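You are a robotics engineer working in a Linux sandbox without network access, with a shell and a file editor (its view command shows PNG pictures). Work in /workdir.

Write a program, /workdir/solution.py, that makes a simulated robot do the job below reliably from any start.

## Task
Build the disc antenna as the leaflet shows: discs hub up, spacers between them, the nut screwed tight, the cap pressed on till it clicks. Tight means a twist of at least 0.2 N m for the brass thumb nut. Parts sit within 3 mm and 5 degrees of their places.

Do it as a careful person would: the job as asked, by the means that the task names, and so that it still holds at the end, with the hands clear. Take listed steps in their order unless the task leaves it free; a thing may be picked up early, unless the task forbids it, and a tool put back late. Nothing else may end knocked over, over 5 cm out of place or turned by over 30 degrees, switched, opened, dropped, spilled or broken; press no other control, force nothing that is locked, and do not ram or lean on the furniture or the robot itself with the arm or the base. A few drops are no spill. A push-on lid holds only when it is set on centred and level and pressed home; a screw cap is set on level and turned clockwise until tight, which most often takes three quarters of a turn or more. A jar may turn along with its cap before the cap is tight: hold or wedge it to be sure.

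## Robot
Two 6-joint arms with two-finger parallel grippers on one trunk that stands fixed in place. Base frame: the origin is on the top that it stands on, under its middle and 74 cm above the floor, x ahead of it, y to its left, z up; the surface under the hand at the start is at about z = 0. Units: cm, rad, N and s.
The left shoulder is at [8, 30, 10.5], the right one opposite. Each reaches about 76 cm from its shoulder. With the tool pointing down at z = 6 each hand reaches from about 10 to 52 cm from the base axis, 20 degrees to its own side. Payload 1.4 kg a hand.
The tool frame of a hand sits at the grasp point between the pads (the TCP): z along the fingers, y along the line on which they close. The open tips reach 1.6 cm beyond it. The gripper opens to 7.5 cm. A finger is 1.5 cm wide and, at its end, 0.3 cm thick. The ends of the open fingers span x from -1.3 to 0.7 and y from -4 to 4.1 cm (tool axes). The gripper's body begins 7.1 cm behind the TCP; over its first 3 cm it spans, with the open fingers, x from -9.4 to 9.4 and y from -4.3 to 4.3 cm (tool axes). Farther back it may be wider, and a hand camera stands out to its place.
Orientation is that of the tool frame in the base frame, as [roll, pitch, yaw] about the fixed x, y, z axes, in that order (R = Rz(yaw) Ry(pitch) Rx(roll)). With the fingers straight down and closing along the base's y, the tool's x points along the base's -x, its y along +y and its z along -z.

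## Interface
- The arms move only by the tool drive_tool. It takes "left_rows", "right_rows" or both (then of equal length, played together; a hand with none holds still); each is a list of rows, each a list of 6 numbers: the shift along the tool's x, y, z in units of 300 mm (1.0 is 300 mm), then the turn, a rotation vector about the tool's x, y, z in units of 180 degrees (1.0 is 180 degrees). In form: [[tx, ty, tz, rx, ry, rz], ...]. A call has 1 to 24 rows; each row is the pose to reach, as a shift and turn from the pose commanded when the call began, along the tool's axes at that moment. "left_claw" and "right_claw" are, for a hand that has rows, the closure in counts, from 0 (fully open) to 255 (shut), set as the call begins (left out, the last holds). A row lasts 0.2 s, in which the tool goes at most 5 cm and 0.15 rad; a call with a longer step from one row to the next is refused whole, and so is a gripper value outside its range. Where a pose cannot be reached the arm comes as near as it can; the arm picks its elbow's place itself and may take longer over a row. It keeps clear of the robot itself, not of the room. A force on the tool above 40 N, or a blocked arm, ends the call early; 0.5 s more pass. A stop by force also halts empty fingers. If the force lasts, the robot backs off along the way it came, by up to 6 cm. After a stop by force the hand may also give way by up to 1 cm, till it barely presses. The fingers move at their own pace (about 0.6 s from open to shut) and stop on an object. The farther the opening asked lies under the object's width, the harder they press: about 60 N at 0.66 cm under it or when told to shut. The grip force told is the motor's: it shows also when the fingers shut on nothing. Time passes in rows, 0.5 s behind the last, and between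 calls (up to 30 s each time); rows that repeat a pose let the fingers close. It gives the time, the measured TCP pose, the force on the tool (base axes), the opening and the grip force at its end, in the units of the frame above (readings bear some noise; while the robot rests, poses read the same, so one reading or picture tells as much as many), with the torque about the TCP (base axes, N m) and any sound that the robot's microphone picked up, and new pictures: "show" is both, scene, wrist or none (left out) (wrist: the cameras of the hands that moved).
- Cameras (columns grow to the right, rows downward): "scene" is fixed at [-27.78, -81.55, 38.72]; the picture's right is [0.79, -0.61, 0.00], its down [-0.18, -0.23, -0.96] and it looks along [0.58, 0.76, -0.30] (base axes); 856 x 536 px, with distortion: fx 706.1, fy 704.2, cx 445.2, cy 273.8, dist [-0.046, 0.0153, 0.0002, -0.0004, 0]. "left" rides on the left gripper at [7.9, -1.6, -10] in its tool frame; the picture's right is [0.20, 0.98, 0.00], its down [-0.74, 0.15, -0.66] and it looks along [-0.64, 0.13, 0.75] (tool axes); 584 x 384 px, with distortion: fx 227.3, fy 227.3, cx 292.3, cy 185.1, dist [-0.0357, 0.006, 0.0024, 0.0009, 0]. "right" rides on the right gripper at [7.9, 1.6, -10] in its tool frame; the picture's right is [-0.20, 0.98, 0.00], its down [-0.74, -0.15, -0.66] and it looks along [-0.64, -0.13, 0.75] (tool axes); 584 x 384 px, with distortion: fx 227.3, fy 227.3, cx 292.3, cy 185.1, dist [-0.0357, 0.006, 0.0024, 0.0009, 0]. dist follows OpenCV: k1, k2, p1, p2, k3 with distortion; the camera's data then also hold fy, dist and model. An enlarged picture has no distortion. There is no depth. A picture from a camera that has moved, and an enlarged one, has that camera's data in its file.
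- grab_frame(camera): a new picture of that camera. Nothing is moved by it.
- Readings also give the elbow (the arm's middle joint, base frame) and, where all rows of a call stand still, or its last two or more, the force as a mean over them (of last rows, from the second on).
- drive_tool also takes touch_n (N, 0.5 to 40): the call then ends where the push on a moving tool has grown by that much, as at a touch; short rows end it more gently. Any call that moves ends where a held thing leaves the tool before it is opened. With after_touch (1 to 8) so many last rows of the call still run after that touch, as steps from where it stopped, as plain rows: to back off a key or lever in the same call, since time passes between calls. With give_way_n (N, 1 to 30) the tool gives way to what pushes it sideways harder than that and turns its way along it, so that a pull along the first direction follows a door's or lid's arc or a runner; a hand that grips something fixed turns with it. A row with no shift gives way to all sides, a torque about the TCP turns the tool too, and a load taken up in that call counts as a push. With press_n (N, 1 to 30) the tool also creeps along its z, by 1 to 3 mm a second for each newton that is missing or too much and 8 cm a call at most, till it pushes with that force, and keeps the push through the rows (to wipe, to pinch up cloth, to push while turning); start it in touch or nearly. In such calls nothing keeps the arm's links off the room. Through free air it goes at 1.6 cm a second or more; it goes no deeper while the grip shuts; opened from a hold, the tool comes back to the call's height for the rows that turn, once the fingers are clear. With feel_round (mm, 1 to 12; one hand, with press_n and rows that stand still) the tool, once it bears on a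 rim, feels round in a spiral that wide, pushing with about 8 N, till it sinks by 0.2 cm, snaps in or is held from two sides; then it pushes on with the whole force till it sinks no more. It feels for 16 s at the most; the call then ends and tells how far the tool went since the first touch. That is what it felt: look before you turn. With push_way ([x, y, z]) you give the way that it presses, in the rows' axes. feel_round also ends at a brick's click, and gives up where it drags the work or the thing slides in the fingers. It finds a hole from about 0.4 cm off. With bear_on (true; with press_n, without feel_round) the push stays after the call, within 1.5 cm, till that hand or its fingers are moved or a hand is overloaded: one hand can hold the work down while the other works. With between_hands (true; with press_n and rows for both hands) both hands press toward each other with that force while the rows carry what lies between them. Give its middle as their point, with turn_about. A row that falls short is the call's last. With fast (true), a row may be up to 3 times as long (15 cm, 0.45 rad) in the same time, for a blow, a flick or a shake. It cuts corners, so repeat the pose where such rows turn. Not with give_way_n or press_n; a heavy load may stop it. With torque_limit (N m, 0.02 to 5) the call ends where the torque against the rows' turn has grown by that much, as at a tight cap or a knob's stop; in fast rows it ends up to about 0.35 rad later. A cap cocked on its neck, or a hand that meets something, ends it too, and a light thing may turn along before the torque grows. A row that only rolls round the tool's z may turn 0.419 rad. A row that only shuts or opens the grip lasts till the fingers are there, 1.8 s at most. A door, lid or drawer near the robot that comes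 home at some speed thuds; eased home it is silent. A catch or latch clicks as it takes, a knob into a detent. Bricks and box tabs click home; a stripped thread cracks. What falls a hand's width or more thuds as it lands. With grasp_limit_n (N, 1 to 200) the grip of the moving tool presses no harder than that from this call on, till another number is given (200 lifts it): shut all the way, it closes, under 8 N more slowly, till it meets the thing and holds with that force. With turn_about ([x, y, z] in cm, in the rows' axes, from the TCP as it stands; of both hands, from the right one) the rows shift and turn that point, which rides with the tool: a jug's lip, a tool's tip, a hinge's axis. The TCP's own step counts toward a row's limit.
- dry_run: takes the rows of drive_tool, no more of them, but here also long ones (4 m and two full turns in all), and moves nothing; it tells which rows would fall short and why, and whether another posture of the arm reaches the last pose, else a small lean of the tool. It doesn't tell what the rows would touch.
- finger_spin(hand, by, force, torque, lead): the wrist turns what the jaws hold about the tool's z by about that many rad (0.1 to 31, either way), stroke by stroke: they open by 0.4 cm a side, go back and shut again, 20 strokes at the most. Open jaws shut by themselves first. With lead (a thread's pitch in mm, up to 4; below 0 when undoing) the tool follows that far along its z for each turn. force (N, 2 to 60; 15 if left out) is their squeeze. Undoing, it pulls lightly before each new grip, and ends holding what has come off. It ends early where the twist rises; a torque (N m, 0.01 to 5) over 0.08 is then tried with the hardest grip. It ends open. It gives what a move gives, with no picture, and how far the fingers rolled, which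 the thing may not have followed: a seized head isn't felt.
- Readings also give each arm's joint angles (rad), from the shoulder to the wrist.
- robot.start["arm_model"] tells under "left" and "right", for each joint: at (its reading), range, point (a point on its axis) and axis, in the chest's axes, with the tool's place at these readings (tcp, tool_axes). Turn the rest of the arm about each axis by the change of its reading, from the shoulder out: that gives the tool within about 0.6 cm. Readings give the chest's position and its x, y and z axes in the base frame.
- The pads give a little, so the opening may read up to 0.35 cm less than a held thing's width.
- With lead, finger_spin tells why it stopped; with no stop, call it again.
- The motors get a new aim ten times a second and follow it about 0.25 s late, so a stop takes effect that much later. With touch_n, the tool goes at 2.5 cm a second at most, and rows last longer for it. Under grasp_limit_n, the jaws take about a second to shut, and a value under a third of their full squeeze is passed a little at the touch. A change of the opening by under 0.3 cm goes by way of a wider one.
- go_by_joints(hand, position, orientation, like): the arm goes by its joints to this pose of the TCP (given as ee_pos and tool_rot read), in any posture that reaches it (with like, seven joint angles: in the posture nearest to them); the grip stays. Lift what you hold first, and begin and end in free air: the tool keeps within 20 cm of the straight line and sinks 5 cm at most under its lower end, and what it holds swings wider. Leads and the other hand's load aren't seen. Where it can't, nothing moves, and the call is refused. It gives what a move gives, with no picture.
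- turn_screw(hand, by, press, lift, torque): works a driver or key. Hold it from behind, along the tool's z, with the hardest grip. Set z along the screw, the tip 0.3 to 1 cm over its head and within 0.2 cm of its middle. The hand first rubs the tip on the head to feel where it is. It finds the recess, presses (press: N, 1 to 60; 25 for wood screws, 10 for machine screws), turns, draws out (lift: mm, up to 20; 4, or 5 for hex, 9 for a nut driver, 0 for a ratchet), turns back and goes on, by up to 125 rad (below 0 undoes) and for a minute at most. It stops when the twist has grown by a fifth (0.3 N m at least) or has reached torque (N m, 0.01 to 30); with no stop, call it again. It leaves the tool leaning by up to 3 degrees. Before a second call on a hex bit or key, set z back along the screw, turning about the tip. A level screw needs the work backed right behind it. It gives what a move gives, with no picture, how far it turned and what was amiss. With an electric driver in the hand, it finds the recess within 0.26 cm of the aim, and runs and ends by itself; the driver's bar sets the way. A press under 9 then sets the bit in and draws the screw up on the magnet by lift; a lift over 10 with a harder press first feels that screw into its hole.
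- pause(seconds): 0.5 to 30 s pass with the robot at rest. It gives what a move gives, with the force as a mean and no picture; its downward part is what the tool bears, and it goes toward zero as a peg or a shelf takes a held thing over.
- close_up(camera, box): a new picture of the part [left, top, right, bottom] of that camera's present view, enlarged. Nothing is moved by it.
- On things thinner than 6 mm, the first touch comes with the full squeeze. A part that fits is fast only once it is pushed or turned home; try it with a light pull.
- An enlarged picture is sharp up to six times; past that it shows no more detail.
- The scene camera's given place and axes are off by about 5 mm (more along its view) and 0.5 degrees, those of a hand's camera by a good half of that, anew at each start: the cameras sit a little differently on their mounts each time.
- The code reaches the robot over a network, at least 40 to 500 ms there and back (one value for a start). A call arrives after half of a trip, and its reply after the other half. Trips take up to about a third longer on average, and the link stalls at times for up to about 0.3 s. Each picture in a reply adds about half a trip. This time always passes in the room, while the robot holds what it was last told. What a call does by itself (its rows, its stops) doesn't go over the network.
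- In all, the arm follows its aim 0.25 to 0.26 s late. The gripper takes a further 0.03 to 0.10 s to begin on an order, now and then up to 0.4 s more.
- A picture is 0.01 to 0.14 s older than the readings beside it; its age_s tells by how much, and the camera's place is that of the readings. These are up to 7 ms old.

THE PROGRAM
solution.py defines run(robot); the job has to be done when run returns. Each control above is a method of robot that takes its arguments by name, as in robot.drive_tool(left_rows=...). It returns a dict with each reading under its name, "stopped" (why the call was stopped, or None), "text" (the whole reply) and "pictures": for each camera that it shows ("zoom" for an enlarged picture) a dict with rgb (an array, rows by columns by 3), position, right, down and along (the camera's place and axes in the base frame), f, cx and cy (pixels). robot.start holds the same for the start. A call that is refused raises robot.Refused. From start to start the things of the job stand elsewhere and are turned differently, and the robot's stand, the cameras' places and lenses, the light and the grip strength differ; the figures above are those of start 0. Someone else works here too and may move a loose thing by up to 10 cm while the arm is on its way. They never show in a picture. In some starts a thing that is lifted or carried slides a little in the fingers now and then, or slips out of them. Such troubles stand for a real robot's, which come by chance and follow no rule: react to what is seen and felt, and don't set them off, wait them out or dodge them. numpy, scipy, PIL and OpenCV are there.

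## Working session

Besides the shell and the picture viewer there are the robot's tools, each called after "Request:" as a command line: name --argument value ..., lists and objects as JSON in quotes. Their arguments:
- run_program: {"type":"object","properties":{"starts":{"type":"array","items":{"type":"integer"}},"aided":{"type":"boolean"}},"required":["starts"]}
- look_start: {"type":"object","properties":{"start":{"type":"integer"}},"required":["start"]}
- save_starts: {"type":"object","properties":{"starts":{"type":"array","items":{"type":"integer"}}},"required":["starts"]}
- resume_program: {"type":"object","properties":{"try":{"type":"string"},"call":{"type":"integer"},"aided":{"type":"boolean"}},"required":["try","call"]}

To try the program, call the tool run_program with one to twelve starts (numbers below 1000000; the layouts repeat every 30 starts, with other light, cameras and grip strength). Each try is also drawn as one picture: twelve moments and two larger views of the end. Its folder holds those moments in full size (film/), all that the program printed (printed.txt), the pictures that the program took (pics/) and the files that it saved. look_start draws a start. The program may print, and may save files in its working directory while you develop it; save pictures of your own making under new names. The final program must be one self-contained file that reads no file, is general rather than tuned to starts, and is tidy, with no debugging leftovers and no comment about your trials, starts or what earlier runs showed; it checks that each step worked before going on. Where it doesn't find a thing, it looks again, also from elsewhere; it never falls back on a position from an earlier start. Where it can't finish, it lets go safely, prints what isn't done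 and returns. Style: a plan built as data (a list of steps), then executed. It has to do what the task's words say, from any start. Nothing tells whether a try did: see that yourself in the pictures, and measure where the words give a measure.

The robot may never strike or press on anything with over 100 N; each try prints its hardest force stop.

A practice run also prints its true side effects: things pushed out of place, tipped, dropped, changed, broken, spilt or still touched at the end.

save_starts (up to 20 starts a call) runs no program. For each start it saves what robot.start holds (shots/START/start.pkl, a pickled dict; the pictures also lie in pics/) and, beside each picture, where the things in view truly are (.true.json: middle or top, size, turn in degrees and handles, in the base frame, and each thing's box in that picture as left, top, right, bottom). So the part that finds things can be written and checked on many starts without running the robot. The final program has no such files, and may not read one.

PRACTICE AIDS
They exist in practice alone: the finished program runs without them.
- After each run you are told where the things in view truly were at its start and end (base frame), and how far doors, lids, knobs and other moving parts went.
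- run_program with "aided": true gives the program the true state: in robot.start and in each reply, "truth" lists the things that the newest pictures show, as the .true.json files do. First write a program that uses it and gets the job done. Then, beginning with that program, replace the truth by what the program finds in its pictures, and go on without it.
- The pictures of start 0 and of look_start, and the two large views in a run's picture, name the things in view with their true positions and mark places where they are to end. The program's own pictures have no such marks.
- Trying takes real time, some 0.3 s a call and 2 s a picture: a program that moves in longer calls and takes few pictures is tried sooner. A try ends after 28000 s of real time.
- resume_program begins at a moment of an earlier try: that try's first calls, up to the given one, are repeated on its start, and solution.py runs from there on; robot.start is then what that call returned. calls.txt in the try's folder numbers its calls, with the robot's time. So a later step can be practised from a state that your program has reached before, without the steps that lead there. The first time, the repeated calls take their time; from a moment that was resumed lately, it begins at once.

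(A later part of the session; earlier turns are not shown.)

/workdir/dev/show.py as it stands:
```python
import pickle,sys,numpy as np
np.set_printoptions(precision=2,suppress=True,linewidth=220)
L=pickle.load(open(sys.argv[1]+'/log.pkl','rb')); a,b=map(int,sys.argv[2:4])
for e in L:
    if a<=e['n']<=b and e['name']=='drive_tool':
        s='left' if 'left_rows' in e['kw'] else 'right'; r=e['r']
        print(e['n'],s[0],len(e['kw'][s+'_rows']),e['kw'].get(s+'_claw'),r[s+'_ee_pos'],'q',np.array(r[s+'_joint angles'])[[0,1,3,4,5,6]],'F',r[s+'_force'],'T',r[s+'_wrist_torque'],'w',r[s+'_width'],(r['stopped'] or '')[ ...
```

Request:
run_program --starts '[67,76,62,63,68,75,74,89,64,71,66,88]' --aided true

```text
start 67: the program ran to its end; ended at 1298 s after 864 calls; force stops 0; side effects: none; picture: runs/033_start67/film.png
truly, at the start (base frame, cm): antenna foot middle [18.1, 13.3, 10.4], turned -69.0 degrees; large silver disc middle [36.2, 44.7, 1.0], turned -87.0 degrees; short white spacer middle [22.8, -12.5, 1.0], turned -90.0 degrees; copper disc middle [37.8, 34.2, 1.0], turned -87.0 degrees; short white spacer middle [22.2, -18.2, 1.0], turned 134.0 degrees; gold disc middle [24.4, 45.4, 1.0], turned -87.0 degrees; long black spacer middle [22.7, -27.9, 1.4], turned -115.0 degrees; small silver disc middle [22.9, 31.6, 1.0], turned 121.0 degrees; long black spacer middle [29.4, -12.5, 1.4], turned -90.0 degrees; small silver disc middle [28.8, 38.3, 1.0], turned -87.0 degrees; long black spacer middle [28.5, -17.9, 1.4], turned -44.0 degrees; small silver disc middle [37.4, -13.5, 1.0], turned -90.0 degrees; brass thumb nut middle [37.4, -20.7, 1.1], turned -90.0 degrees; red tip cap middle [37.4, -26.9, 1.2], turned -90.0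 degrees; disc tray middle [30.9, 39.7, 0.6], turned -87.0 degrees; spacer tray middle [30.6, -19.5, 0.6], turned -90.0 degrees
truly, at the end (base frame, cm): antenna foot middle [17.5, 12.6, 10.4], turned -79.0 degrees; large silver disc middle [17.5, 12.7, 3.2], turned -174.0 degrees; copper disc middle [17.5, 12.7, 5.5], turned -159.0 degrees; gold disc middle [17.6, 12.7, 7.7], turned 170.0 degrees; long black spacer middle [17.6, 12.6, 9.3], turned -140.0 degrees; small silver disc middle [17.6, 12.7, 14.1], turned 13.0 degrees; small silver disc middle [17.5, 12.7, 10.9], turned 179.0 degrees; long black spacer middle [17.5, 12.7, 12.5], turned -60.0 degrees; small silver disc middle [17.5, 12.6, 17.3], turned -60.0 degrees; brass thumb nut middle [17.5, 12.6, 18.6], turned 168.0 degrees; red tip cap middle [17.5, 12.6, 20.5], turned -22.0 degrees; red test plug middle [20.9, -40.0, 0.6], turned 90.0 degrees; red test plug middle [20.9, -44.0, 0.6], turned 90.0 degrees; yellow test plug middle [20.9, -46.0, 0.6], turned 90.0 degrees; red test lead middle [33.1, -42.0, 0.3]; disc tray middle [30.9, 39.7, 0.6], turned -87.0 degrees
#864 The antenna is built.

start 76: the program ran to its end; ended at 1198 s after 892 calls; force stops 0; side effects: none; picture: runs/033_start76/film.png
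truly, at the start (base frame, cm): antenna foot middle [42.0, 7.1, 10.4], turned 92.0 degrees; large silver disc middle [39.5, 35.3, 1.0], turned -84.0 degrees; copper disc middle [41.7, 24.9, 1.0], turned -84.0 degrees; short white spacer middle [27.8, -24.9, 1.0], turned -88.0 degrees; gold disc middle [27.7, 35.2, 1.0], turned -84.0 degrees; long black spacer middle [28.0, -31.9, 1.4], turned -88.0 degrees; small silver disc middle [27.5, 21.1, 1.0], turned 37.0 degrees; long black spacer middle [32.5, -19.4, 1.4], turned 26.0 degrees; small silver disc middle [32.5, 28.5, 1.0], turned -84.0 degrees; long black spacer middle [34.4, -24.7, 1.4], turned -88.0 degrees; small silver disc middle [40.1, -17.6, 1.0], turned 161.0 degrees; brass thumb nut middle [42.4, -25.6, 1.1], turned -88.0 degrees; red tip cap middle [42.6, -31.8, 1.2], turned -88.0 degrees; disc tray middle [34.5, 29.9, 0.6], turned -84.0 degrees; spacer tray middle [35.6, -24.7, 0.6], turned -88.0 degrees; blue test lead middle [38.0, 47.5, 0.3]
truly, at the end (base frame, cm): antenna foot middle [41.1, 8.2, 10.4], turned 78.0 degrees; large silver disc middle [41.2, 8.2, 3.2], turned -140.0 degrees; copper disc middle [41.1, 8.2, 5.5], turned -125.0 degrees; gold disc middle [41.2, 8.3, 7.7], turned -167.0 degrees; long black spacer middle [41.1, 8.2, 9.3], turned -42.0 degrees; small silver disc middle [41.1, 8.3, 10.9], turned 7.0 degrees; long black spacer middle [41.2, 8.2, 15.7], turned 20.0 degrees; small silver disc middle [41.1, 8.2, 14.1], turned -140.0 degrees; long black spacer middle [41.2, 8.3, 12.5], turned -80.0 degrees; small silver disc middle [41.2, 8.2, 17.3], turned 157.0 degrees; brass thumb nut middle [41.1, 8.2, 18.6], turned 149.0 degrees; red tip cap middle [41.1, 8.2,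 20.5], turned -35.0 degrees; blue test plug middle [25.9, 45.5, 0.6], turned 90.0 degrees; red test plug middle [25.9, -50.0, 0.6], turned 90.0 degrees; blue test plug middle [25.9, 49.5, 0.6], turned 90.0 degrees; grey test plug middle [25.9, 51.5, 0.6], turned 90.0 degrees
#838 press on the cap till it clicks: the right camera does not see the rod where it was
#892 The antenna is built.

start 62: the program ran to its end; ended at 1298 s after 944 calls; force stops 0; side effects: none; picture: runs/033_start62/film.png
truly, at the start (base frame, cm): antenna foot middle [21.3, -12.8, 10.4], turned 173.0 degrees; large silver disc middle [30.8, 23.8, 1.0], turned -85.0 degrees; short white spacer middle [17.8, -32.5, 1.0], turned -90.0 degrees; copper disc middle [32.8, 13.4, 1.0], turned -85.0 degrees; gold disc middle [19.0, 24.0, 1.0], turned -85.0 degrees; small silver disc middle [19.1, 11.8, 1.0], turned -85.0 degrees; long black spacer middle [24.4, -32.5, 1.4], turned -90.0 degrees; small silver disc middle [23.6, 17.2, 1.0], turned -85.0 degrees; long black spacer middle [24.4, -39.5, 1.4], turned -90.0 degrees; small silver disc middle [34.2, -34.4, 1.0], turned -157.0 degrees; brass thumb nut middle [33.7, -40.1, 1.1], turned 156.0 degrees; red tip cap middle [32.4, -46.9, 1.2], turned -90.0 degrees; blue test lead middle [28.0, 37.5, 0.3]; spacer tray middle [25.6, -39.5, 0.6], turned -90.0 degrees; disc tray middle [25.7, 18.6, 0.6], turned -85.0 degrees; grey test lead middle [28.0, 43.5, 0.3]
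truly, at the end (base frame, cm): antenna foot middle [21.0, -13.0, 10.4], turned 168.0 degrees; large silver disc middle [20.9, -13.0, 3.2], turned -144.0 degrees; copper disc middle [20.9, -13.0, 5.4], turned -135.0 degrees; gold disc middle [21.0, -12.9, 7.7], turned 160.0 degrees; long black spacer middle [20.9, -13.0, 15.7], turned 6.0 degrees; small silver disc middle [21.0, -13.0, 14.1], turned -170.0 degrees; long black spacer middle [20.9, -13.0, 9.3], turned -21.0 degrees; small silver disc middle [21.0, -13.0, 10.9], turned -150.0 degrees; long black spacer middle [20.9, -13.0, 12.5], turned -11.0 degrees; small silver disc middle [20.9, -13.0, 17.3], turned -127.0 degrees; brass thumb nut middle [21.0, -13.0, 18.6], turned 100.0 degrees; red tip cap middle [21.0, -13.0, 20.5], turned -7.0 degrees; spacer tray middle [25.3, -39.5, 0.6], turned -90.0 degrees; blue test lead middle [28.0, 37.5, 0.3]; grey test lead middle [28.0, 43.5, 0.3]; black test lead middle [28.1, 49.5, 0.3]
#415 put on the second small silver disc: the left arm did not get there: out of reach
#569 put on the nut: the right arm did not get there: stopped in row 8 (right hand): the held thing left the tool; the commanded pose is now the measured o
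#583 put on the nut: the fingers do not shut on the brass thumb nut: they stand 2.77 cm apart
#599 put on the nut: the fingers do not shut on the brass thumb nut: they stand 2.79 cm apart
#615 put on the nut: the fingers do not shut on the brass thumb nut: they stand 2.78 cm apart
#944 The antenna is built.

start 63: the program ran to its end; ended at 1181 s after 870 calls; force stops 0; side effects: none; picture: runs/033_start63/film.png
truly, at the start (base frame, cm): antenna foot middle [39.2, -9.9, 10.4], turned 137.0 degrees; large silver disc middle [40.6, 22.5, 1.0], turned -89.0 degrees; short white spacer middle [26.1, -33.9, 1.0], turned -124.0 degrees; copper disc middle [41.9, 11.9, 1.0], turned -89.0 degrees; short white spacer middle [27.5, -41.2, 1.0], turned 127.0 degrees; long black spacer middle [27.8, -46.5, 1.4], turned -90.0 degrees; small silver disc middle [28.1, 11.3, 1.0], turned -89.0 degrees; long black spacer middle [34.4, -32.5, 1.4], turned -90.0 degrees; small silver disc middle [33.0, 16.4, 1.0], turned -89.0 degrees; long black spacer middle [34.4, -39.5, 1.4], turned -90.0 degrees; small silver disc middle [42.4, -33.5, 1.0], turned -90.0 degrees; brass thumb nut middle [42.4, -39.2, 1.1], turned 176.0 degrees; red tip cap middle [41.9, -45.3, 1.2], turned 6.0 degrees; blue test lead middle [38.0, 37.5, 0.3]; spacer tray middle [35.6, -39.5, 0.6], turned -90.0 degrees; disc tray middle [35.2, 17.6, 0.6], turned -89.0 degrees
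truly, at the end (base frame, cm): antenna foot middle [39.2, -9.9, 10.4], turned 137.0 degrees; large silver disc middle [39.3, -10.0, 3.2], turned -167.0 degrees; small silver disc middle [39.2, -9.9, 14.1], turned -130.0 degrees; small silver disc middle [39.2, -9.9, 17.3], turned -69.0 degrees; brass thumb nut middle [39.2, -9.9, 18.6], turned 36.0 degrees; red tip cap middle [39.2, -9.9, 20.5], turned 59.0 degrees; blue test plug middle [25.9, 39.5, 0.6], turned 90.0 degrees; blue test plug middle [25.9, 35.5, 0.6], turned 90.0 degrees; grey test plug middle [25.9, 41.5, 0.6], turned 90.0 degrees; grey test plug middle [25.9, 45.5, 0.6], turned 90.0 degrees; black test plug middle [25.9, 47.5, 0.6], turned 90.0 degrees; spacer tray middle [35.6, -39.5, 0.6], turned -90.0 degrees; black test plug middle [25.9, 51.5, 0.6], turned 90.0 degrees; blue test lead middle [38.0, 37.5, 0.3]; brown test plug middle [25.9, 53.5, 0.6], turned 90.0 degrees; grey test lead middle [38.0, 43.5, 0.3]
#66 put on the large silver disc: the fingers are shut to 0.0 cm: the large silver disc is not between them
#870 The antenna is built.

start 68: the program ran to its end; ended at 486 s after 308 calls; force stops 0; side effects: none; picture: runs/033_start68/film.png
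truly, at the start (base frame, cm): antenna foot middle [17.3, 12.4, 10.4], turned -10.0 degrees; large silver disc middle [30.1, 43.1, 1.0], turned -89.0 degrees; short white spacer middle [17.9, -13.2, 1.0], turned -88.0 degrees; copper disc middle [31.5, 32.6, 1.0], turned -89.0 degrees; short white spacer middle [19.0, -19.2, 1.0], turned -50.0 degrees; gold disc middle [18.4, 44.1, 1.0], turned -89.0 degrees; long black spacer middle [18.3, -25.0, 1.4], turned 167.0 degrees; small silver disc middle [17.7, 31.9, 1.0], turned -89.0 degrees; long black spacer middle [24.4, -12.9, 1.4], turned -88.0 degrees; long black spacer middle [24.7, -19.9, 1.4], turned -88.0 degrees; small silver disc middle [32.5, -13.7, 1.0], turned -88.0 degrees; brass thumb nut middle [32.7, -20.9, 1.1], turned -88.0 degrees; red tip cap middle [34.7, -25.7, 1.2], turned -94.0 degrees; spacer tray middle [25.9, -19.9, 0.6], turned -88.0 degrees; red test lead middle [28.1, -42.0, 0.3]; disc tray middle [24.7, 38.2, 0.6], turned -89.0 degrees
truly, at the end (base frame, cm): antenna foot middle [17.3, 12.4, 10.4], turned -10.0 degrees; large silver disc middle [17.4, 12.4, 3.2], turned -170.0 degrees; short white spacer middle [17.9, -13.2, 1.0], turned -88.0 degrees; copper disc middle [17.3, 12.4, 5.6], turned -151.0 degrees; short white spacer middle [19.0, -19.2, 1.0], turned -50.0 degrees; gold disc middle [18.4, 44.1, 1.0], turned -89.0 degrees; long black spacer middle [18.3, -25.0, 1.4], turned 167.0 degrees; small silver disc middle [17.7, 31.9, 1.0], turned -89.0 degrees; long black spacer middle [24.5, -12.9, 1.4], turned -88.0 degrees; small silver disc middle [22.6, 37.0, 1.0], turned -89.0 degrees; long black spacer middle [24.7, -20.0, 1.4], turned -88.0 degrees; brass thumb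 nut middle [32.7, -20.9, 1.1], turned -88.0 degrees; red tip cap middle [34.7, -25.7, 1.2], turned -94.0 degrees; disc tray middle [24.7, 38.2, 0.6], turned -89.0 degrees; red test plug middle [15.9, -40.0, 0.6], turned 90.0 degrees; red test lead middle [28.1, -42.0, 0.3]
#241 put on the second white spacer: the right arm did not get there: out of reach
#260 put on the second white spacer: the fingers do not get down beside the white spacer
#279 put on the second white spacer: the fingers do not get down beside the white spacer
#288 put on the second white spacer: the white spacer is no longer seen where it was
#297 put on the second white spacer: the white spacer is no longer seen where it was
#305 put on the second white spacer: the white spacer is no longer seen where it was
#308 Not done: put on the second white spacer; put on the gold disc; put on the first black spacer; put on the first small silver disc; put on the second b

start 75: the program ran to its end; ended at 1305 s after 883 calls; force stops 0; side effects: none; picture: runs/033_start75/film.png
truly, at the start (base frame, cm): antenna foot middle [41.7, 5.2, 10.4], turned -27.0 degrees; large silver disc middle [41.4, 38.3, 1.0], turned -94.0 degrees; short white spacer middle [27.8, -17.5, 1.0], turned -90.0 degrees; copper disc middle [41.8, 27.7, 1.0], turned -94.0 degrees; short white spacer middle [26.2, -23.1, 1.0], turned 85.0 degrees; gold disc middle [29.8, 40.3, 1.0], turned -94.0 degrees; long black spacer middle [26.4, -29.2, 1.4], turned -66.0 degrees; small silver disc middle [28.0, 28.2, 1.0], turned -94.0 degrees; long black spacer middle [34.4, -17.5, 1.4], turned -90.0 degrees; small silver disc middle [33.3, 32.9, 1.0], turned -94.0 degrees; long black spacer middle [32.6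, -23.4, 1.4], turned 58.0 degrees; small silver disc middle [42.4, -18.5, 1.0], turned -90.0 degrees; brass thumb nut middle [42.4, -25.7, 1.1], turned -90.0 degrees; red tip cap middle [44.2, -30.6, 1.2], turned -57.0 degrees; disc tray middle [35.6, 33.9, 0.6], turned -94.0 degrees; spacer tray middle [35.6, -24.5, 0.6], turned -90.0 degrees
truly, at the end (base frame, cm): antenna foot middle [41.7, 5.3, 10.4], turned -28.0 degrees; large silver disc middle [41.7, 5.4, 3.2], turned -148.0 degrees; copper disc middle [41.7, 5.3, 5.5], turned -130.0 degrees; gold disc middle [41.8, 5.4, 7.7], turned -161.0 degrees; long black spacer middle [41.8, 5.3, 9.3], turned -3.0 degrees; small silver disc middle [41.7, 5.4, 10.9], turned 154.0 degrees; small silver disc middle [41.7, 5.4, 14.1], turned -151.0 degrees; small silver disc middle [41.7, 5.4, 17.3], turned -85.0 degrees; brass thumb nut middle [41.7, 5.3, 18.6], turned 147.0 degrees; red tip cap middle [41.7, 5.3, 20.5], turned -10.0 degrees; red test plug middle [25.9, -45.0, 0.6], turned 90.0 degrees; blue test plug middle [25.9, 50.5, 0.6], turned 90.0 degrees; red test plug middle [25.9, -49.0, 0.6], turned 90.0 degrees; yellow test plug middle [25.9, -51.0, 0.6], turned 90.0 degrees; disc tray middle [35.6, 33.9, 0.6], turned -94.0 degrees; blue test plug middle [25.9, 54.5, 0.6], turned 90.0 degrees
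#326 put on the first small silver disc: the left arm did not get there: stopped in row 15 (left hand): the held thing left the tool; the commanded pose is
#883 The antenna is built.

start 74: the program ran to its end; ended at 1202 s after 920 calls; force stops 0; side effects: none; picture: runs/033_start74/film.png
truly, at the start (base frame, cm): antenna foot middle [38.0, 5.5, 10.4], turned 84.0 degrees; large silver disc middle [35.7, 43.7, 1.0], turned -84.0 degrees; copper disc middle [37.9, 33.2, 1.0], turned -84.0 degrees; long black spacer middle [23.8, -26.5, 1.4], turned -88.0 degrees; small silver disc middle [24.2, 31.4, 1.0], turned -84.0 degrees; small silver disc middle [28.7, 36.9, 1.0], turned -84.0 degrees; long black spacer middle [30.2, -19.4, 1.4], turned -88.0 degrees; small silver disc middle [37.7, -14.7, 1.0], turned -172.0 degrees; brass thumb nut middle [39.2, -22.0, 1.1], turned 167.0 degrees; red tip cap middle [38.4, -26.5, 1.2], turned -88.0 degrees; disc tray middle [30.7, 38.3, 0.6], turned -84.0 degrees; spacer tray middle [31.4, -19.3, 0.6], turned -88.0 degrees; red test lead middle [33.1, -42.0, 0.3]; yellow test lead middle [33.1, -48.0, 0.3]; red test plug middle [20.9, -40.0, 0.6], turned 90.0 degrees; red test plug middle [20.9, -44.0, 0.6], turned 90.0 degrees
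truly, at the end (base frame, cm): antenna foot middle [37.8, 5.4, 10.4], turned 82.0 degrees; large silver disc middle [37.8, 5.3, 3.2], turned -152.0 degrees; copper disc middle [37.9, 5.3, 5.5], turned -133.0 degrees; gold disc middle [37.8, 5.3, 7.7], turned 145.0 degrees; long black spacer middle [37.7, 5.4, 9.3], turned -31.0 degrees; small silver disc middle [37.8, 5.5, 14.1], turned -167.0 degrees; small silver disc middle [37.8, 5.3, 10.9], turned -150.0 degrees; long black spacer middle [37.8, 5.4, 12.5], turned -78.0 degrees; small silver disc middle [37.9, 5.4, 17.3], turned -169.0 degrees; brass thumb nut middle [37.8, 5.4, 18.6], turned 78.0 degrees; red tip cap middle [37.8, 5.4, 20.5], turned -47.0 degrees; red test plug middle [20.9, -40.0, 0.6], turned 90.0 degrees; red test plug middle [20.9, -44.0, 0.6], turned 90.0 degrees; yellow test plug middle [20.9, -46.0, 0.6], turned 90.0 degrees; disc tray middle [30.7, 38.3, 0.6], turned -84.0 degrees; red test lead middle [33.1, -42.0, 0.3]
#236 put on the gold disc: the gold disc is no longer seen where it was
#920 The antenna is built.

start 89: the program ran to its end; ended at 1291 s after 860 calls; force stops 0; side effects: none; picture: runs/033_start89/film.png
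truly, at the start (base frame, cm): antenna foot middle [29.2, -13.3, 10.4], turned -10.0 degrees; large silver disc middle [40.9, 24.9, 1.0], turned -88.0 degrees; short white spacer middle [27.8, -32.5, 1.0], turned -90.0 degrees; copper disc middle [42.2, 14.3, 1.0], turned -88.0 degrees; short white spacer middle [27.8, -39.5, 1.0], turned -90.0 degrees; gold disc middle [29.1, 25.8, 1.0], turned -88.0 degrees; long black spacer middle [27.8, -46.5, 1.4], turned -90.0 degrees; long black spacer middle [34.3, -30.6, 1.4], turned -58.0 degrees; small silver disc middle [33.3, 18.7, 1.0], turned -88.0 degrees; long black spacer middle [34.4, -39.5, 1.4], turned -90.0 degrees; small silver disc middle [41.0, -32.8, 1.0], turned 9.0 degrees; brass thumb nut middle [42.4, -40.7, 1.1], turned -90.0 degrees; red tip cap middle [42.4, -46.9, 1.2], turned -90.0 degrees; blue test lead middle [38.0, 37.5, 0.3]; disc tray middle [35.5, 20.0, 0.6], turned -88.0 degrees; spacer tray middle [35.6, -39.5, 0.6], turned -90.0 degrees
truly, at the end (base frame, cm): antenna foot middle [29.1, -13.1, 10.4], turned -12.0 degrees; large silver disc middle [29.2, -13.1, 3.2], turned -143.0 degrees; copper disc middle [29.1, -13.1, 5.5], turned -132.0 degrees; gold disc middle [29.1, -13.1, 7.7], turned -146.0 degrees; long black spacer middle [29.2, -13.2, 12.5], turned -27.0 degrees; small silver disc middle [29.1, -13.1, 14.1], turned -142.0 degrees; long black spacer middle [29.1, -13.2, 15.7], turned -88.0 degrees; small silver disc middle [29.1, -13.2, 10.9], turned -139.0 degrees; long black spacer middle [29.1, -13.1, 9.3], turned -42.0 degrees; small silver disc middle [29.1, -13.1, 17.3], turned 45.0 degrees; brass thumb nut middle [29.1, -13.1, 18.6], turned -164.0 degrees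; red tip cap middle [29.1, -13.1, 20.5], turned -28.0 degrees; blue test plug middle [25.9, 39.5, 0.6], turned 90.0 degrees; blue test plug middle [25.9, 35.5, 0.6], turned 90.0 degrees; grey test plug middle [25.9, 41.5, 0.6], turned 90.0 degrees; grey test plug middle [25.9, 45.5, 0.6], turned 90.0 degrees
#860 The antenna is built.

start 64: the program ran to its end; ended at 1365 s after 886 calls; force stops 0; side effects: none; picture: runs/033_start64/film.png
truly, at the start (base frame, cm): antenna foot middle [39.3, -4.5, 10.4], turned -7.0 degrees; large silver disc middle [36.1, 32.3, 1.0], turned -90.0 degrees; short white spacer middle [22.7, -24.2, 1.0], turned -47.0 degrees; copper disc middle [37.2, 21.7, 1.0], turned -90.0 degrees; short white spacer middle [22.5, -28.3, 1.0], turned -170.0 degrees; gold disc middle [24.4, 33.5, 1.0], turned -90.0 degrees; long black spacer middle [24.0, -36.9, 1.4], turned -83.0 degrees; small silver disc middle [23.4, 21.3, 1.0], turned -90.0 degrees; long black spacer middle [28.8, -22.2, 1.4], turned -83.0 degrees; small silver disc middle [28.4, 26.3, 1.0], turned -90.0 degrees; long black spacer middle [29.7, -29.1, 1.4], turned -83.0 degrees; small silver disc middle [38.6, -23.2, 1.0], turned 111.0 degrees; brass thumb nut middle [37.8, -29.3, 1.1], turned -83.0 degrees; red tip cap middle [40.4, -34.9, 1.2], turned -62.0 degrees; spacer tray middle [30.9, -29.0, 0.6], turned -83.0 degrees; disc tray middle [30.6, 27.5, 0.6], turned -90.0 degrees
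truly, at the end (base frame, cm): antenna foot middle [39.0, -4.3, 10.4], turned -12.0 degrees; large silver disc middle [39.0, -4.3, 3.2], turned -146.0 degrees; short white spacer middle [39.0, -4.3, 6.6], turned 31.0 degrees; copper disc middle [39.0, -4.3, 5.5], turned -128.0 degrees; gold disc middle [39.0, -4.3, 7.7], turned 172.0 degrees; long black spacer middle [39.0, -4.4, 9.3], turned -21.0 degrees; small silver disc middle [39.0, -4.3, 14.1], turned -177.0 degrees; small silver disc middle [39.0, -4.4, 10.9], turned 170.0 degrees; small silver disc middle [39.0, -4.3, 17.3], turned 116.0 degrees; brass thumb nut middle [39.0, -4.3, 18.6], turned 173.0 degrees; red tip cap middle [39.0, -4.3, 20.5], turned -17.0 degrees; blue test plug middle [20.9, 45.5, 0.6], turned 90.0 degrees; blue test plug middle [20.9, 49.5, 0.6], turned 90.0 degrees; red test plug middle [20.9, -50.0, 0.6], turned 90.0 degrees; grey test plug middle [20.9, 51.5, 0.6], turned 90.0 degrees; spacer tray middle [30.9, -29.0, 0.6], turned -83.0 degrees
#323 put on the first small silver disc: the left arm did not get there: out of reach
#423 put on the second small silver disc: the left arm did not get there: out of reach
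#886 The antenna is built.

start 71: the program ran to its end; ended at 1343 s after 899 calls; force stops 0; side effects: none; picture: runs/033_start71/film.png
truly, at the start (base frame, cm): antenna foot middle [21.3, -11.1, 10.4], turned 117.0 degrees; large silver disc middle [40.8, 24.7, 1.0], turned -89.0 degrees; short white spacer middle [27.8, -32.5, 1.0], turned -90.0 degrees; copper disc middle [42.1, 14.1, 1.0], turned -89.0 degrees; short white spacer middle [27.8, -39.5, 1.0], turned -90.0 degrees; gold disc middle [29.1, 25.8, 1.0], turned -89.0 degrees; long black spacer middle [27.8, -46.5, 1.4], turned -90.0 degrees; small silver disc middle [28.3, 13.6, 1.0], turned -89.0 degrees; long black spacer middle [32.5, -30.7, 1.4], turned -98.0 degrees; small silver disc middle [33.2, 18.6, 1.0], turned -89.0 degrees; long black spacer middle [34.4, -39.5, 1.4], turned -90.0 degrees; small silver disc middle [42.4, -33.5, 1.0], turned -90.0 degrees; brass thumb nut middle [42.4, -40.7, 1.1], turned -90.0 degrees; red tip cap middle [42.3, -45.0, 1.2], turned -148.0 degrees; blue test lead middle [38.0, 37.5, 0.3]; disc tray middle [35.4, 19.8, 0.6], turned -89.0 degrees
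truly, at the end (base frame, cm): antenna foot middle [21.0, -11.4, 10.4], turned 113.0 degrees; large silver disc middle [21.0, -11.4, 3.2], turned -154.0 degrees; small silver disc middle [21.1, -11.3, 14.1], turned -140.0 degrees; small silver disc middle [21.1, -11.3, 17.3], turned -49.0 degrees; brass thumb nut middle [21.0, -11.4, 18.6], turned -146.0 degrees; red tip cap middle [21.0, -11.4, 20.5], turned -70.0 degrees; blue test plug middle [25.9, 39.5, 0.6], turned 90.0 degrees; blue test plug middle [25.9, 35.5, 0.6], turned 90.0 degrees; grey test plug middle [25.9, 41.5, 0.6], turned 90.0 degrees; grey test plug middle [25.9, 45.5, 0.6], turned 90.0 degrees; black test plug middle [25.9, 47.5, 0.6], turned 90.0 degrees; spacer tray middle [35.6, -39.5, 0.6], turned -90.0 degrees; black test plug middle [25.9, 51.5, 0.6], turned 90.0 degrees; brown test plug middle [25.9, 53.5, 0.6], turned 90.0 degrees; blue test lead middle [38.0, 37.5, 0.3]; grey test lead middle [38.0, 43.5, 0.3]
#899 The antenna is built.

start 66: the program ran to its end; ended at 460 s after 396 calls; force stops 0; side effects: none; picture: runs/033_start66/film.png
truly, at the start (base frame, cm): antenna foot middle [36.7, -1.5, 10.4], turned -120.0 degrees; large silver disc middle [40.6, 26.7, 1.0], turned -80.0 degrees; short white spacer middle [27.8, -27.5, 1.0], turned -90.0 degrees; copper disc middle [43.4, 16.5, 1.0], turned -80.0 degrees; short white spacer middle [27.8, -34.5, 1.0], turned -90.0 degrees; gold disc middle [28.9, 26.0, 1.0], turned -80.0 degrees; long black spacer middle [27.8, -41.5, 1.4], turned -90.0 degrees; small silver disc middle [29.9, 13.8, 1.0], turned -80.0 degrees; long black spacer middle [34.4, -27.5, 1.4], turned -90.0 degrees;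 small silver disc middle [34.0, 19.5, 1.0], turned -80.0 degrees; long black spacer middle [33.4, -33.8, 1.4], turned -31.0 degrees; small silver disc middle [42.4, -28.5, 1.0], turned -90.0 degrees; brass thumb nut middle [42.4, -35.7, 1.1], turned -90.0 degrees; red tip cap middle [42.4, -41.9, 1.2], turned -90.0 degrees; spacer tray middle [35.6, -34.5, 0.6], turned -90.0 degrees; disc tray middle [36.0, 21.1, 0.6], turned -80.0 degrees
truly, at the end (base frame, cm): antenna foot middle [36.7, -1.5, 10.4], turned -120.0 degrees; large silver disc middle [36.7, -1.4, 3.2], turned -119.0 degrees; copper disc middle [43.5, 16.5, 1.0], turned -80.0 degrees; gold disc middle [28.9, 26.0, 1.0], turned -80.0 degrees; long black spacer middle [27.8, -41.5, 1.4], turned -90.0 degrees; small silver disc middle [29.9, 13.8, 1.0], turned -80.0 degrees; long black spacer middle [34.4, -27.5, 1.4], turned -90.0 degrees; small silver disc middle [34.0, 19.5, 1.0], turned -80.0 degrees; long black spacer middle [33.4, -33.8, 1.4], turned -31.0 degrees; small silver disc middle [36.7, -1.4, 6.6], turned -73.0 degrees; brass thumb nut middle [42.4, -35.7, 1.1], turned -90.0 degrees; red tip cap middle [42.4, -41.9, 1.2], turned -90.0 degrees; blue test plug middle [25.9, 40.5, 0.6], turned 90.0 degrees; blue test plug middle [25.9, 44.5, 0.6], turned 90.0 degrees; grey test plug middle [25.9, 46.5, 0.6], turned 90.0 degrees; grey test plug middle [25.9, 50.5, 0.6], turned 90.0 degrees
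#143 put on the first white spacer: the white spacer is not seen in its place on the rod
#199 put on the first white spacer: the white spacer is not seen in its place on the rod
#251 put on the first white spacer: no white spacer is in sight and in reach
#297 put on the first white spacer: no white spacer is in sight and in reach
#336 put on the first white spacer: no white spacer is in sight and in reach
#393 put on the first white spacer: the white spacer is not seen in its place on the rod
#396 Not done: put on the first white spacer; put on the copper disc; put on the second white spacer; put on the gold disc; put on the first black spacer;

start 88: the program ran to its end; ended at 1156 s after 852 calls; force stops 0; side effects: none; picture: runs/033_start88/film.png
truly, at the start (base frame, cm): antenna foot middle [20.0, -11.0, 10.4], turned 63.0 degrees; large silver disc middle [40.7, 28.0, 1.0], turned -84.0 degrees; short white spacer middle [26.8, -29.4, 1.0], turned 160.0 degrees; copper disc middle [42.9, 17.6, 1.0], turned -84.0 degrees; short white spacer middle [27.8, -34.5, 1.0], turned -90.0 degrees; gold disc middle [28.9, 28.0, 1.0], turned -84.0 degrees; long black spacer middle [27.8, -41.5, 1.4], turned -90.0 degrees; small silver disc middle [29.2, 15.8, 1.0], turned -84.0 degrees; long black spacer middle [34.4, -27.5, 1.4], turned -90.0 degrees; small silver disc middle [33.7, 21.3, 1.0], turned -84.0 degrees; long black spacer middle [34.4, -34.5, 1.4], turned -90.0 degrees; small silver disc middle [42.4, -28.5, 1.0], turned -90.0 degrees; brass thumb nut middle [43.2, -36.7, 1.1], turned -21.0 degrees; red tip cap middle [44.4, -41.8, 1.2], turned -100.0 degrees; disc tray middle [35.7, 22.7, 0.6], turned -84.0 degrees; spacer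 tray middle [35.6, -34.5, 0.6], turned -90.0 degrees
truly, at the end (base frame, cm): antenna foot middle [19.5, -11.2, 10.4], turned 59.0 degrees; large silver disc middle [19.5, -11.2, 3.2], turned -154.0 degrees; copper disc middle [19.5, -11.2, 5.5], turned -147.0 degrees; gold disc middle [19.5, -11.2, 7.7], turned 175.0 degrees; small silver disc middle [19.5, -11.2, 14.1], turned -142.0 degrees; small silver disc middle [19.5, -11.2, 10.9], turned -154.0 degrees; small silver disc middle [19.6, -11.1, 17.3], turned -56.0 degrees; brass thumb nut middle [19.5, -11.2, 18.6], turned -119.0 degrees; red tip cap middle [19.5, -11.2, 20.5], turned -20.0 degrees; blue test plug middle [25.9, 40.5, 0.6], turned 90.0 degrees; blue test plug middle [25.9, 44.5, 0.6], turned 90.0 degrees; grey test plug middle [25.9, 46.5, 0.6], turned 90.0 degrees; spacer tray middle [35.6, -34.6, 0.6], turned -90.0 degrees; grey test plug middle [25.9, 50.5, 0.6], turned 90.0 degrees; black test plug middle [25.9, 52.5, 0.6], turned 90.0 degrees; blue test lead middle [38.0, 42.5, 0.3]
#852 The antenna is built.
```

```bash
cd /workdir
cp -r src dev/src_033; awk '/first white spacer/,0' runs/033_start66/notes.txt | grep -v "learn \|go via" | cut -c1-150 | head -60; R=runs/033_start66; ls $R/o01[3-4]*_onrod.jpg
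```

```text
#95 ===== put on the first white spacer real 137 cpu 13
#97 sighting 0.34 [ 27.5  -35.07   0.4 ]
#98 inspect white spacer score 0.72 [-0.32  0.28  0.44] [-1.66 -2.02]
#98 azimuth -10 0.08 lean 32.00 []
#100 inspect white spacer score 0.66 [-0.23 -0.08  0.31] [-1.03 -0.31]
#103 inspect white spacer score 0.72 [ 0.02  0.04 -0.01] [-0.15 -0.11]
#106 down [-0.02 -0.04 -0.01 -0.04 -0.   -0.  ]
#107 gripped 1.29 55.10
#110 held score 0.74 [ 0.42 -0.03  1.96] [-0.14 -0.08  0.17] [ 0.41 -0.51 -0.25] 1.29
#112 held score 0.52 [ 0.51 -0.04  1.86] [ 0.01 -0.02  0.  ] [-0.29  1.89  0.19] 1.29
#113 held score 0.56 [ 0.45 -0.04  1.94] [-0.05 -0.02  0.08] [-0.08  1.66  0.06] 1.29
#114 rod ('score 16.6', array([-0.03, -0.07, -0.  ]), array([0.26, 0.06, 0.  ]))
#116 rod ('score 17.4', array([-0.  , -0.12,  0.  ]), array([-0.29, -0.07,  0.  ]))
#120 rod ('score 15.2', array([-0.02,  0.07,  0.11]), array([ 0.56, -0.06,  0.  ]))
#124 held score 0.65 [ 0.49 -0.03  1.88] [-0.04 -0.01  0.07] [-0.25  0.17  0.17] 1.29
#125 rod ('score 17.9', array([-0.04,  0.11,  0.03]), array([ 0.01, -0.  ,  0.  ]))
#126 shaft score 0.67 -0.00
#130 enter (0, 0) [-0.01 -0.02 -0.74 -0.25  0.13  0.  ] [ 7.78 -0.04  4.5 ] 0.03
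#131 held score 0.57 [ 0.47 -0.03  1.91] [-0.09 -0.02  0.13] [ 0.16 -0.05 -0.11] 1.29
#136 lowered 6.50 6.55 [5.8, 4.6, 3.5]
#137 !! ['heard: thud']
#139 on rod white spacer score 0.37 [-0.46  0.07 -0.51] [ 1.29 -1.06  0.  ]
#141 on rod white spacer score 0.00 [-0.69 -0.67 -0.43] [0. 0. 0.]
#143 on rod white spacer score 0.00 [-0.68 -0.61 -0.65] [0. 0. 0.]
#143 put on the first white spacer: the white spacer is not seen in its place on the rod
#147 on rod white spacer score 0.00 [-0.6   0.54 -0.79] [0. 0. 0.]
#149 on rod white spacer score 0.00 [-0.69 -0.66 -0.42] [0. 0. 0.]
#151 on rod white spacer score 0.00 [-0.68 -0.63 -0.67] [0. 0. 0.]
#154 sighting 0.37 [ 27.01 -27.76   0.4 ]
#155 inspect white spacer score 0.65 [-0.25 -0.01  0.28] [-0.98 -1.92]
#155 azimuth 50 0.00 lean 32.00 []
#157 inspect white spacer score 0.69 [ 0.13  0.06 -0.07] [ 0.87 -1.42]
#160 inspect white spacer score 0.64 [-0.03  0.02 -0.05] [-0.1   0.37]
#163 down [-0.04 -0.02 -0.05  0.01  0.17 -0.1 ]
#164 gripped 1.28 55.10
#167 held score 0.70 [ 0.5  -0.03  1.78] [-0.   -0.01  0.  ] [-0.   -0.14 -0.  ] 1.28
#169 held score 0.58 [ 0.6  -0.04  1.66] [ 0.11 -0.01 -0.14] [-0.05  1.41  0.04] 1.28
#170 rod ('score 16.6', array([-0.02, -0.  , -0.05]), array([0.17, 0.04, 0.  ]))
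#172 rod ('score 17.8', array([ 0.03,  0.09, -0.01]), array([-0.48, -0.12,  0.  ]))
#176 rod ('score 16.5', array([ 0.  , -0.15,  0.08]), array([ 0.27, -0.03,  0.  ]))
#180 held score 0.65 [ 0.54 -0.03  1.74] [ 0.02  0.03 -0.04] [-0.03 -0.05  0.02] 1.28
#181 rod ('score 17.7', array([0.01, 0.07, 0.03]), array([-0.04,  0.  ,  0.  ]))
#182 shaft score 0.63 0.00
#186 enter (0, 0) [ 0.04  0.08 -0.68  0.03  0.14  0.06] [8.04 0.66 4.7 ] 0.03
#187 held score 0.58 [ 0.54 -0.03  1.73] [-0.01 -0.01  0.02] [-0.14 -0.1   0.09] 1.28
#192 lowered 6.50 6.61 [5.5, 4.1, 3.1]
#195 on rod white spacer score 0.31 [-0.34  0.06 -0.69] [ 1.38 -0.55  0.  ]
#197 on rod white spacer score 0.00 [-0.7  -0.67 -0.43] [0. 0. 0.]
#199 on rod white spacer score 0.00 [-0.69 -0.63 -0.66] [0. 0. 0.]
#199 put on the first white spacer: the white spacer is not seen in its place on the rod
#203 on rod white spacer score 0.00 [-0.59  0.54 -0.8 ] [0. 0. 0.]
#205 on rod white spacer score 0.00 [-0.68 -0.65 -0.41] [0. 0. 0.]
#207 on rod white spacer score 0.00 [-0.68 -0.63 -0.67] [0. 0. 0.]
#210 sighting 1.74 [ 33.54 -64.67   0.  ]
#211 inspect white spacer score 0.20 [ 0.13 -0.34  2.41] [-0.89 -3.12]
#211 sighting 2.00 [ 37.57 -64.67   0.  ]
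#212 inspect white spacer score 0.29 [-1.07 -0.26 -0.92] [ 3.02 -0.43]
#212 sighting 2.06 [ 35.05 -64.67   0.  ]
#213 inspect white spacer score 0.23 [-0.09 -0.28  2.4 ] [-3.9 -4.4]
#215 sighting 2.18 [ 45.16 -64.42   0.  ]
runs/033_start66/o0139_onrod.jpg
runs/033_start66/o0141_onrod.jpg
runs/033_start66/o0143_onrod.jpg
runs/033_start66/o0147_onrod.jpg
runs/033_start66/o0149_onrod.jpg
```

```bash
cd /workdir && awk '/second white spacer/,0' runs/033_start68/notes.txt | grep -v "learn \|go via" | cut -c1-260 | head -50; python dev/show.py runs/033_start68 236 262 | cut -c1-150
```

```text
#226 ===== put on the second white spacer real 343 cpu 22
#232 sighting 0.02 [ 17.38 -19.01   0.4 ]
#233 inspect white spacer score 0.88 [-0.06 -0.03 -0.17] [1.41 0.86]
#233 azimuth -30 0.74 lean 32.00 [[-0.9, -1.0], [-0.9, -1.0], [-0.9, -1.0], [-0.9, -1.0], [-0.9, -1.0]]
#235 inspect white spacer score 0.82 [ 0.63 -0.64 -0.45] [-0.79 -0.6 ]
#238 inspect white spacer score 0.74 [-0.01 -0.01 -0.2 ] [-0.56 -0.37]
#241 !! ["right OOR: row 1 (row 1: the arm would meet the robot's body"]
#241 put on the second white spacer: the right arm did not get there: out of reach
#251 sighting 0.05 [ 17.63 -19.14   0.4 ]
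#252 inspect white spacer score 0.88 [-0.03 -0.09 -0.08] [1.17 0.88]
#252 azimuth -30 0.97 lean 32.00 [[-0.9, -1.0], [-0.9, -1.0], [-0.9, -1.0], [-0.9, -1.0], [-0.9, -1.0]]
#254 inspect white spacer score 0.82 [ 0.56 -0.38 -0.17] [-0.66 -0.75]
#257 inspect white spacer score 0.77 [-0.01 -0.02 -0.07] [-0.52 -0.42]
#260 down [ 0.08  0.02  0.28  0.07  0.09 -0.32]
#260 put on the second white spacer: the fingers do not get down beside the white spacer
#270 sighting 0.01 [ 17.75 -19.14   0.4 ]
#271 inspect white spacer score 0.88 [-0.06 -0.09 -0.03] [0.99 0.84]
#271 azimuth -30 0.66 lean 32.00 [[-0.9, -1.0], [-0.9, -1.0], [-0.9, -1.0], [-0.9, -1.0], [-0.9, -0.9]]
#273 inspect white spacer score 0.82 [ 0.52 -0.37 -0.1 ] [-0.65 -0.75]
#276 inspect white spacer score 0.74 [-0.09  0.05 -0.07] [-0.46 -0.5 ]
#279 down [ 0.05  0.12  0.33 -0.02 -0.16  0.03]
#279 put on the second white spacer: the fingers do not get down beside the white spacer
#285 sighting 1.50 [ 17.46 -25.03   0.4 ]
#286 inspect white spacer score 0.79 [-0.2   0.02  0.11] [2.85 1.67]
#286 azimuth 80 1.18 lean 32.00 [[-0.0, -2.4], [-0.0, -2.5], [-0.0, -2.4], [-0.0, -2.4], [-0.0, -2.4], [-0.0, -2.5]]
#288 inspect white spacer score 0.72 [-0.07  0.21  0.95] [0.59 0.98]
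#288 put on the second white spacer: the white spacer is no longer seen where it was
#294 sighting 1.21 [ 17.34 -25.03   0.4 ]
#295 inspect white spacer score 0.77 [ 0.04  0.04 -0.03] [ 2.34 -3.49]
#295 azimuth -90 0.59 lean 32.00 [[-0.1, -2.4], [-0.1, -2.4], [-0.1, -2.5], [-0.1, -2.5], [-0.1, -2.4], [-0.2, -2.4]]
#297 inspect white spacer score 0.68 [-0.11 -0.46  1.08] [-1.45  0.44]
#297 put on the second white spacer: the white spacer is no longer seen where it was
#302 sighting 1.35 [ 17.46 -25.03   0.4 ]
#303 inspect white spacer score 0.79 [-0.17 -0.    0.05] [2.03 0.45]
#303 azimuth -90 1.03 lean 32.00 [[-0.1, -2.4], [-0.1, -2.4], [-0.1, -2.5], [-0.1, -2.4], [-0.1, -2.4], [-0.1, -2.4]]
#305 inspect white spacer score 0.65 [-0.12 -0.44  1.07] [-1.59  0.25]
#305 put on the second white spacer: the white spacer is no longer seen where it was
#308 Not done: put on the second white spacer; put on the gold disc; put on the first black spacer; put on the first small silver disc; put on the second black spacer; put on the second small silver disc; put on the third black spacer; put on the third small s
236 r 3 None [18.21, -18.79, 5.28] q [ 0.9  -0.81  2.65  0.81  1.87  0.56] F [-1.9, 1.4, 3.3] T [-0.08, 0.01, -0.06] w 2.72 
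237 r 2 None [18.26, -18.79, 4.1] q [ 0.89 -0.81  2.69  0.75  1.86  0.56] F [-2.2, 1.4, 2.3] T [-0.07, 0.07, -0.08] w 2.72 
239 r 2 None [18.31, -18.72, 3.54] q [ 0.88 -0.8   2.71  0.73  1.85  0.56] F [-1.5, 2.0, 2.8] T [-0.13, 0.0, -0.04] w 2.72 
240 r 2 None [18.35, -18.72, 3.01] q [ 0.89 -0.8   2.73  0.7   1.86  0.56] F [0.1, 1.8, 2.2] T [-0.03, 0.04, 0.03] w 2.72 
241 r 2 None [18.4, -18.69, 3.0] q [ 0.89 -0.8   2.73  0.7   1.86  0.56] F [-0.4, 3.0, 2.5] T [-0.08, 0.04, 0.01] w 2.72 
242 r 4 129 [18.32, -18.64, 3.02] q [ 0.89 -0.8   2.73  0.7   1.86  0.56] F [-0.4, -0.8, 3.2] T [-0.02, 0.08, 0.07] w 3.72 
243 r 4 None [18.41, -18.56, 8.49] q [ 0.89 -0.81  2.52  0.91  1.85  0.56] F [-1.3, -1.4, -3.8] T [0.11, 0.01, -0.03] w 3.72 
244 l 3 248 [21.34, 38.72, 16.25] q [-0.47 -0.25  1.89  1.43  1.63  0.02] F [1.7, 1.2, 1.3] T [0.08, 0.07, 0.04] w 0.2 
245 r 11 248 [23.01, -38.19, 16.43] q [-0.47 -0.26  1.88  1.39  1.56  0.02] F [-3.5, 2.4, -3.9] T [-0.1, -0.03, -0.06] w 0.21 
246 r 7 248 [23.19, -29.73, 16.42] q [-0.01 -0.32  1.92  1.41  1.54 -0.02] F [1.9, -1.1, 1.3] T [0.0, -0.06, -0.04] w 0.21 
248 r 6 248 [35.56, -29.96, 16.41] q [-0.    0.13  1.51  1.35  1.56 -0.02] F [-6.7, 0.0, -3.7] T [0.06, 0.04, 0.05] w 0.21 
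250 r 12 248 [25.95, -29.51, 16.59] q [ 0.1  -0.24  1.85  1.43  1.47 -0.81] F [3.3, -0.7, 2.0] T [-0.04, -0.04, -0.05] w 0.21 
253 r 21 163 [17.84, -18.54, 8.78] q [ 0.94 -0.79  2.5   0.95  1.9   0.63] F [1.1, 0.5, 2.3] T [-0.08, 0.08, 0.11] w 2.76 
255 r 3 None [18.37, -18.78, 5.16] q [ 0.9  -0.8   2.65  0.8   1.88  0.59] F [-3.0, 0.4, 0.0] T [-0.08, 0.01, -0.07] w 2.76 
256 r 2 None [18.34, -18.68, 4.06] q [ 0.9  -0.79  2.69  0.75  1.87  0.58] F [-1.3, 1.4, 3.0] T [-0.07, 0.02, -0.09] w 2.76 
258 r 2 None [18.34, -18.64, 3.49] q [ 0.9  -0.78  2.71  0.72  1.87  0.58] F [-1.4, 0.1, 3.1] T [-0.08, 0.0, -0.07] w 2.76 
259 r 2 None [18.32, -18.64, 3.08] q [ 0.9  -0.79  2.73  0.71  1.87  0.59] F [-0.7, 1.3, 3.0] T [-0.11, 0.03, 0.0] w 2.76 
260 r 2 None [18.36, -18.68, 2.92] q [ 0.9  -0.79  2.73  0.7   1.87  0.59] F [-1.6, 0.3, 4.1] T [-0.13, 0.31, 0.06] w 2.76 
261 r 4 127 [18.33, -18.65, 2.92] q [ 0.9  -0.79  2.73  0.7   1.87  0.59] F [-0.6, -1.1, 1.1] T [-0.07, 0.29, 0.06] w 3.71 
262 r 4 None [18.1, -18.77, 8.57] q [ 0.9  -0.81  2.52  0.93  1.86  0.58] F [1.3, -1.6, -4.0] T [0.07, -0.07, 0.02] w 3.71 
```

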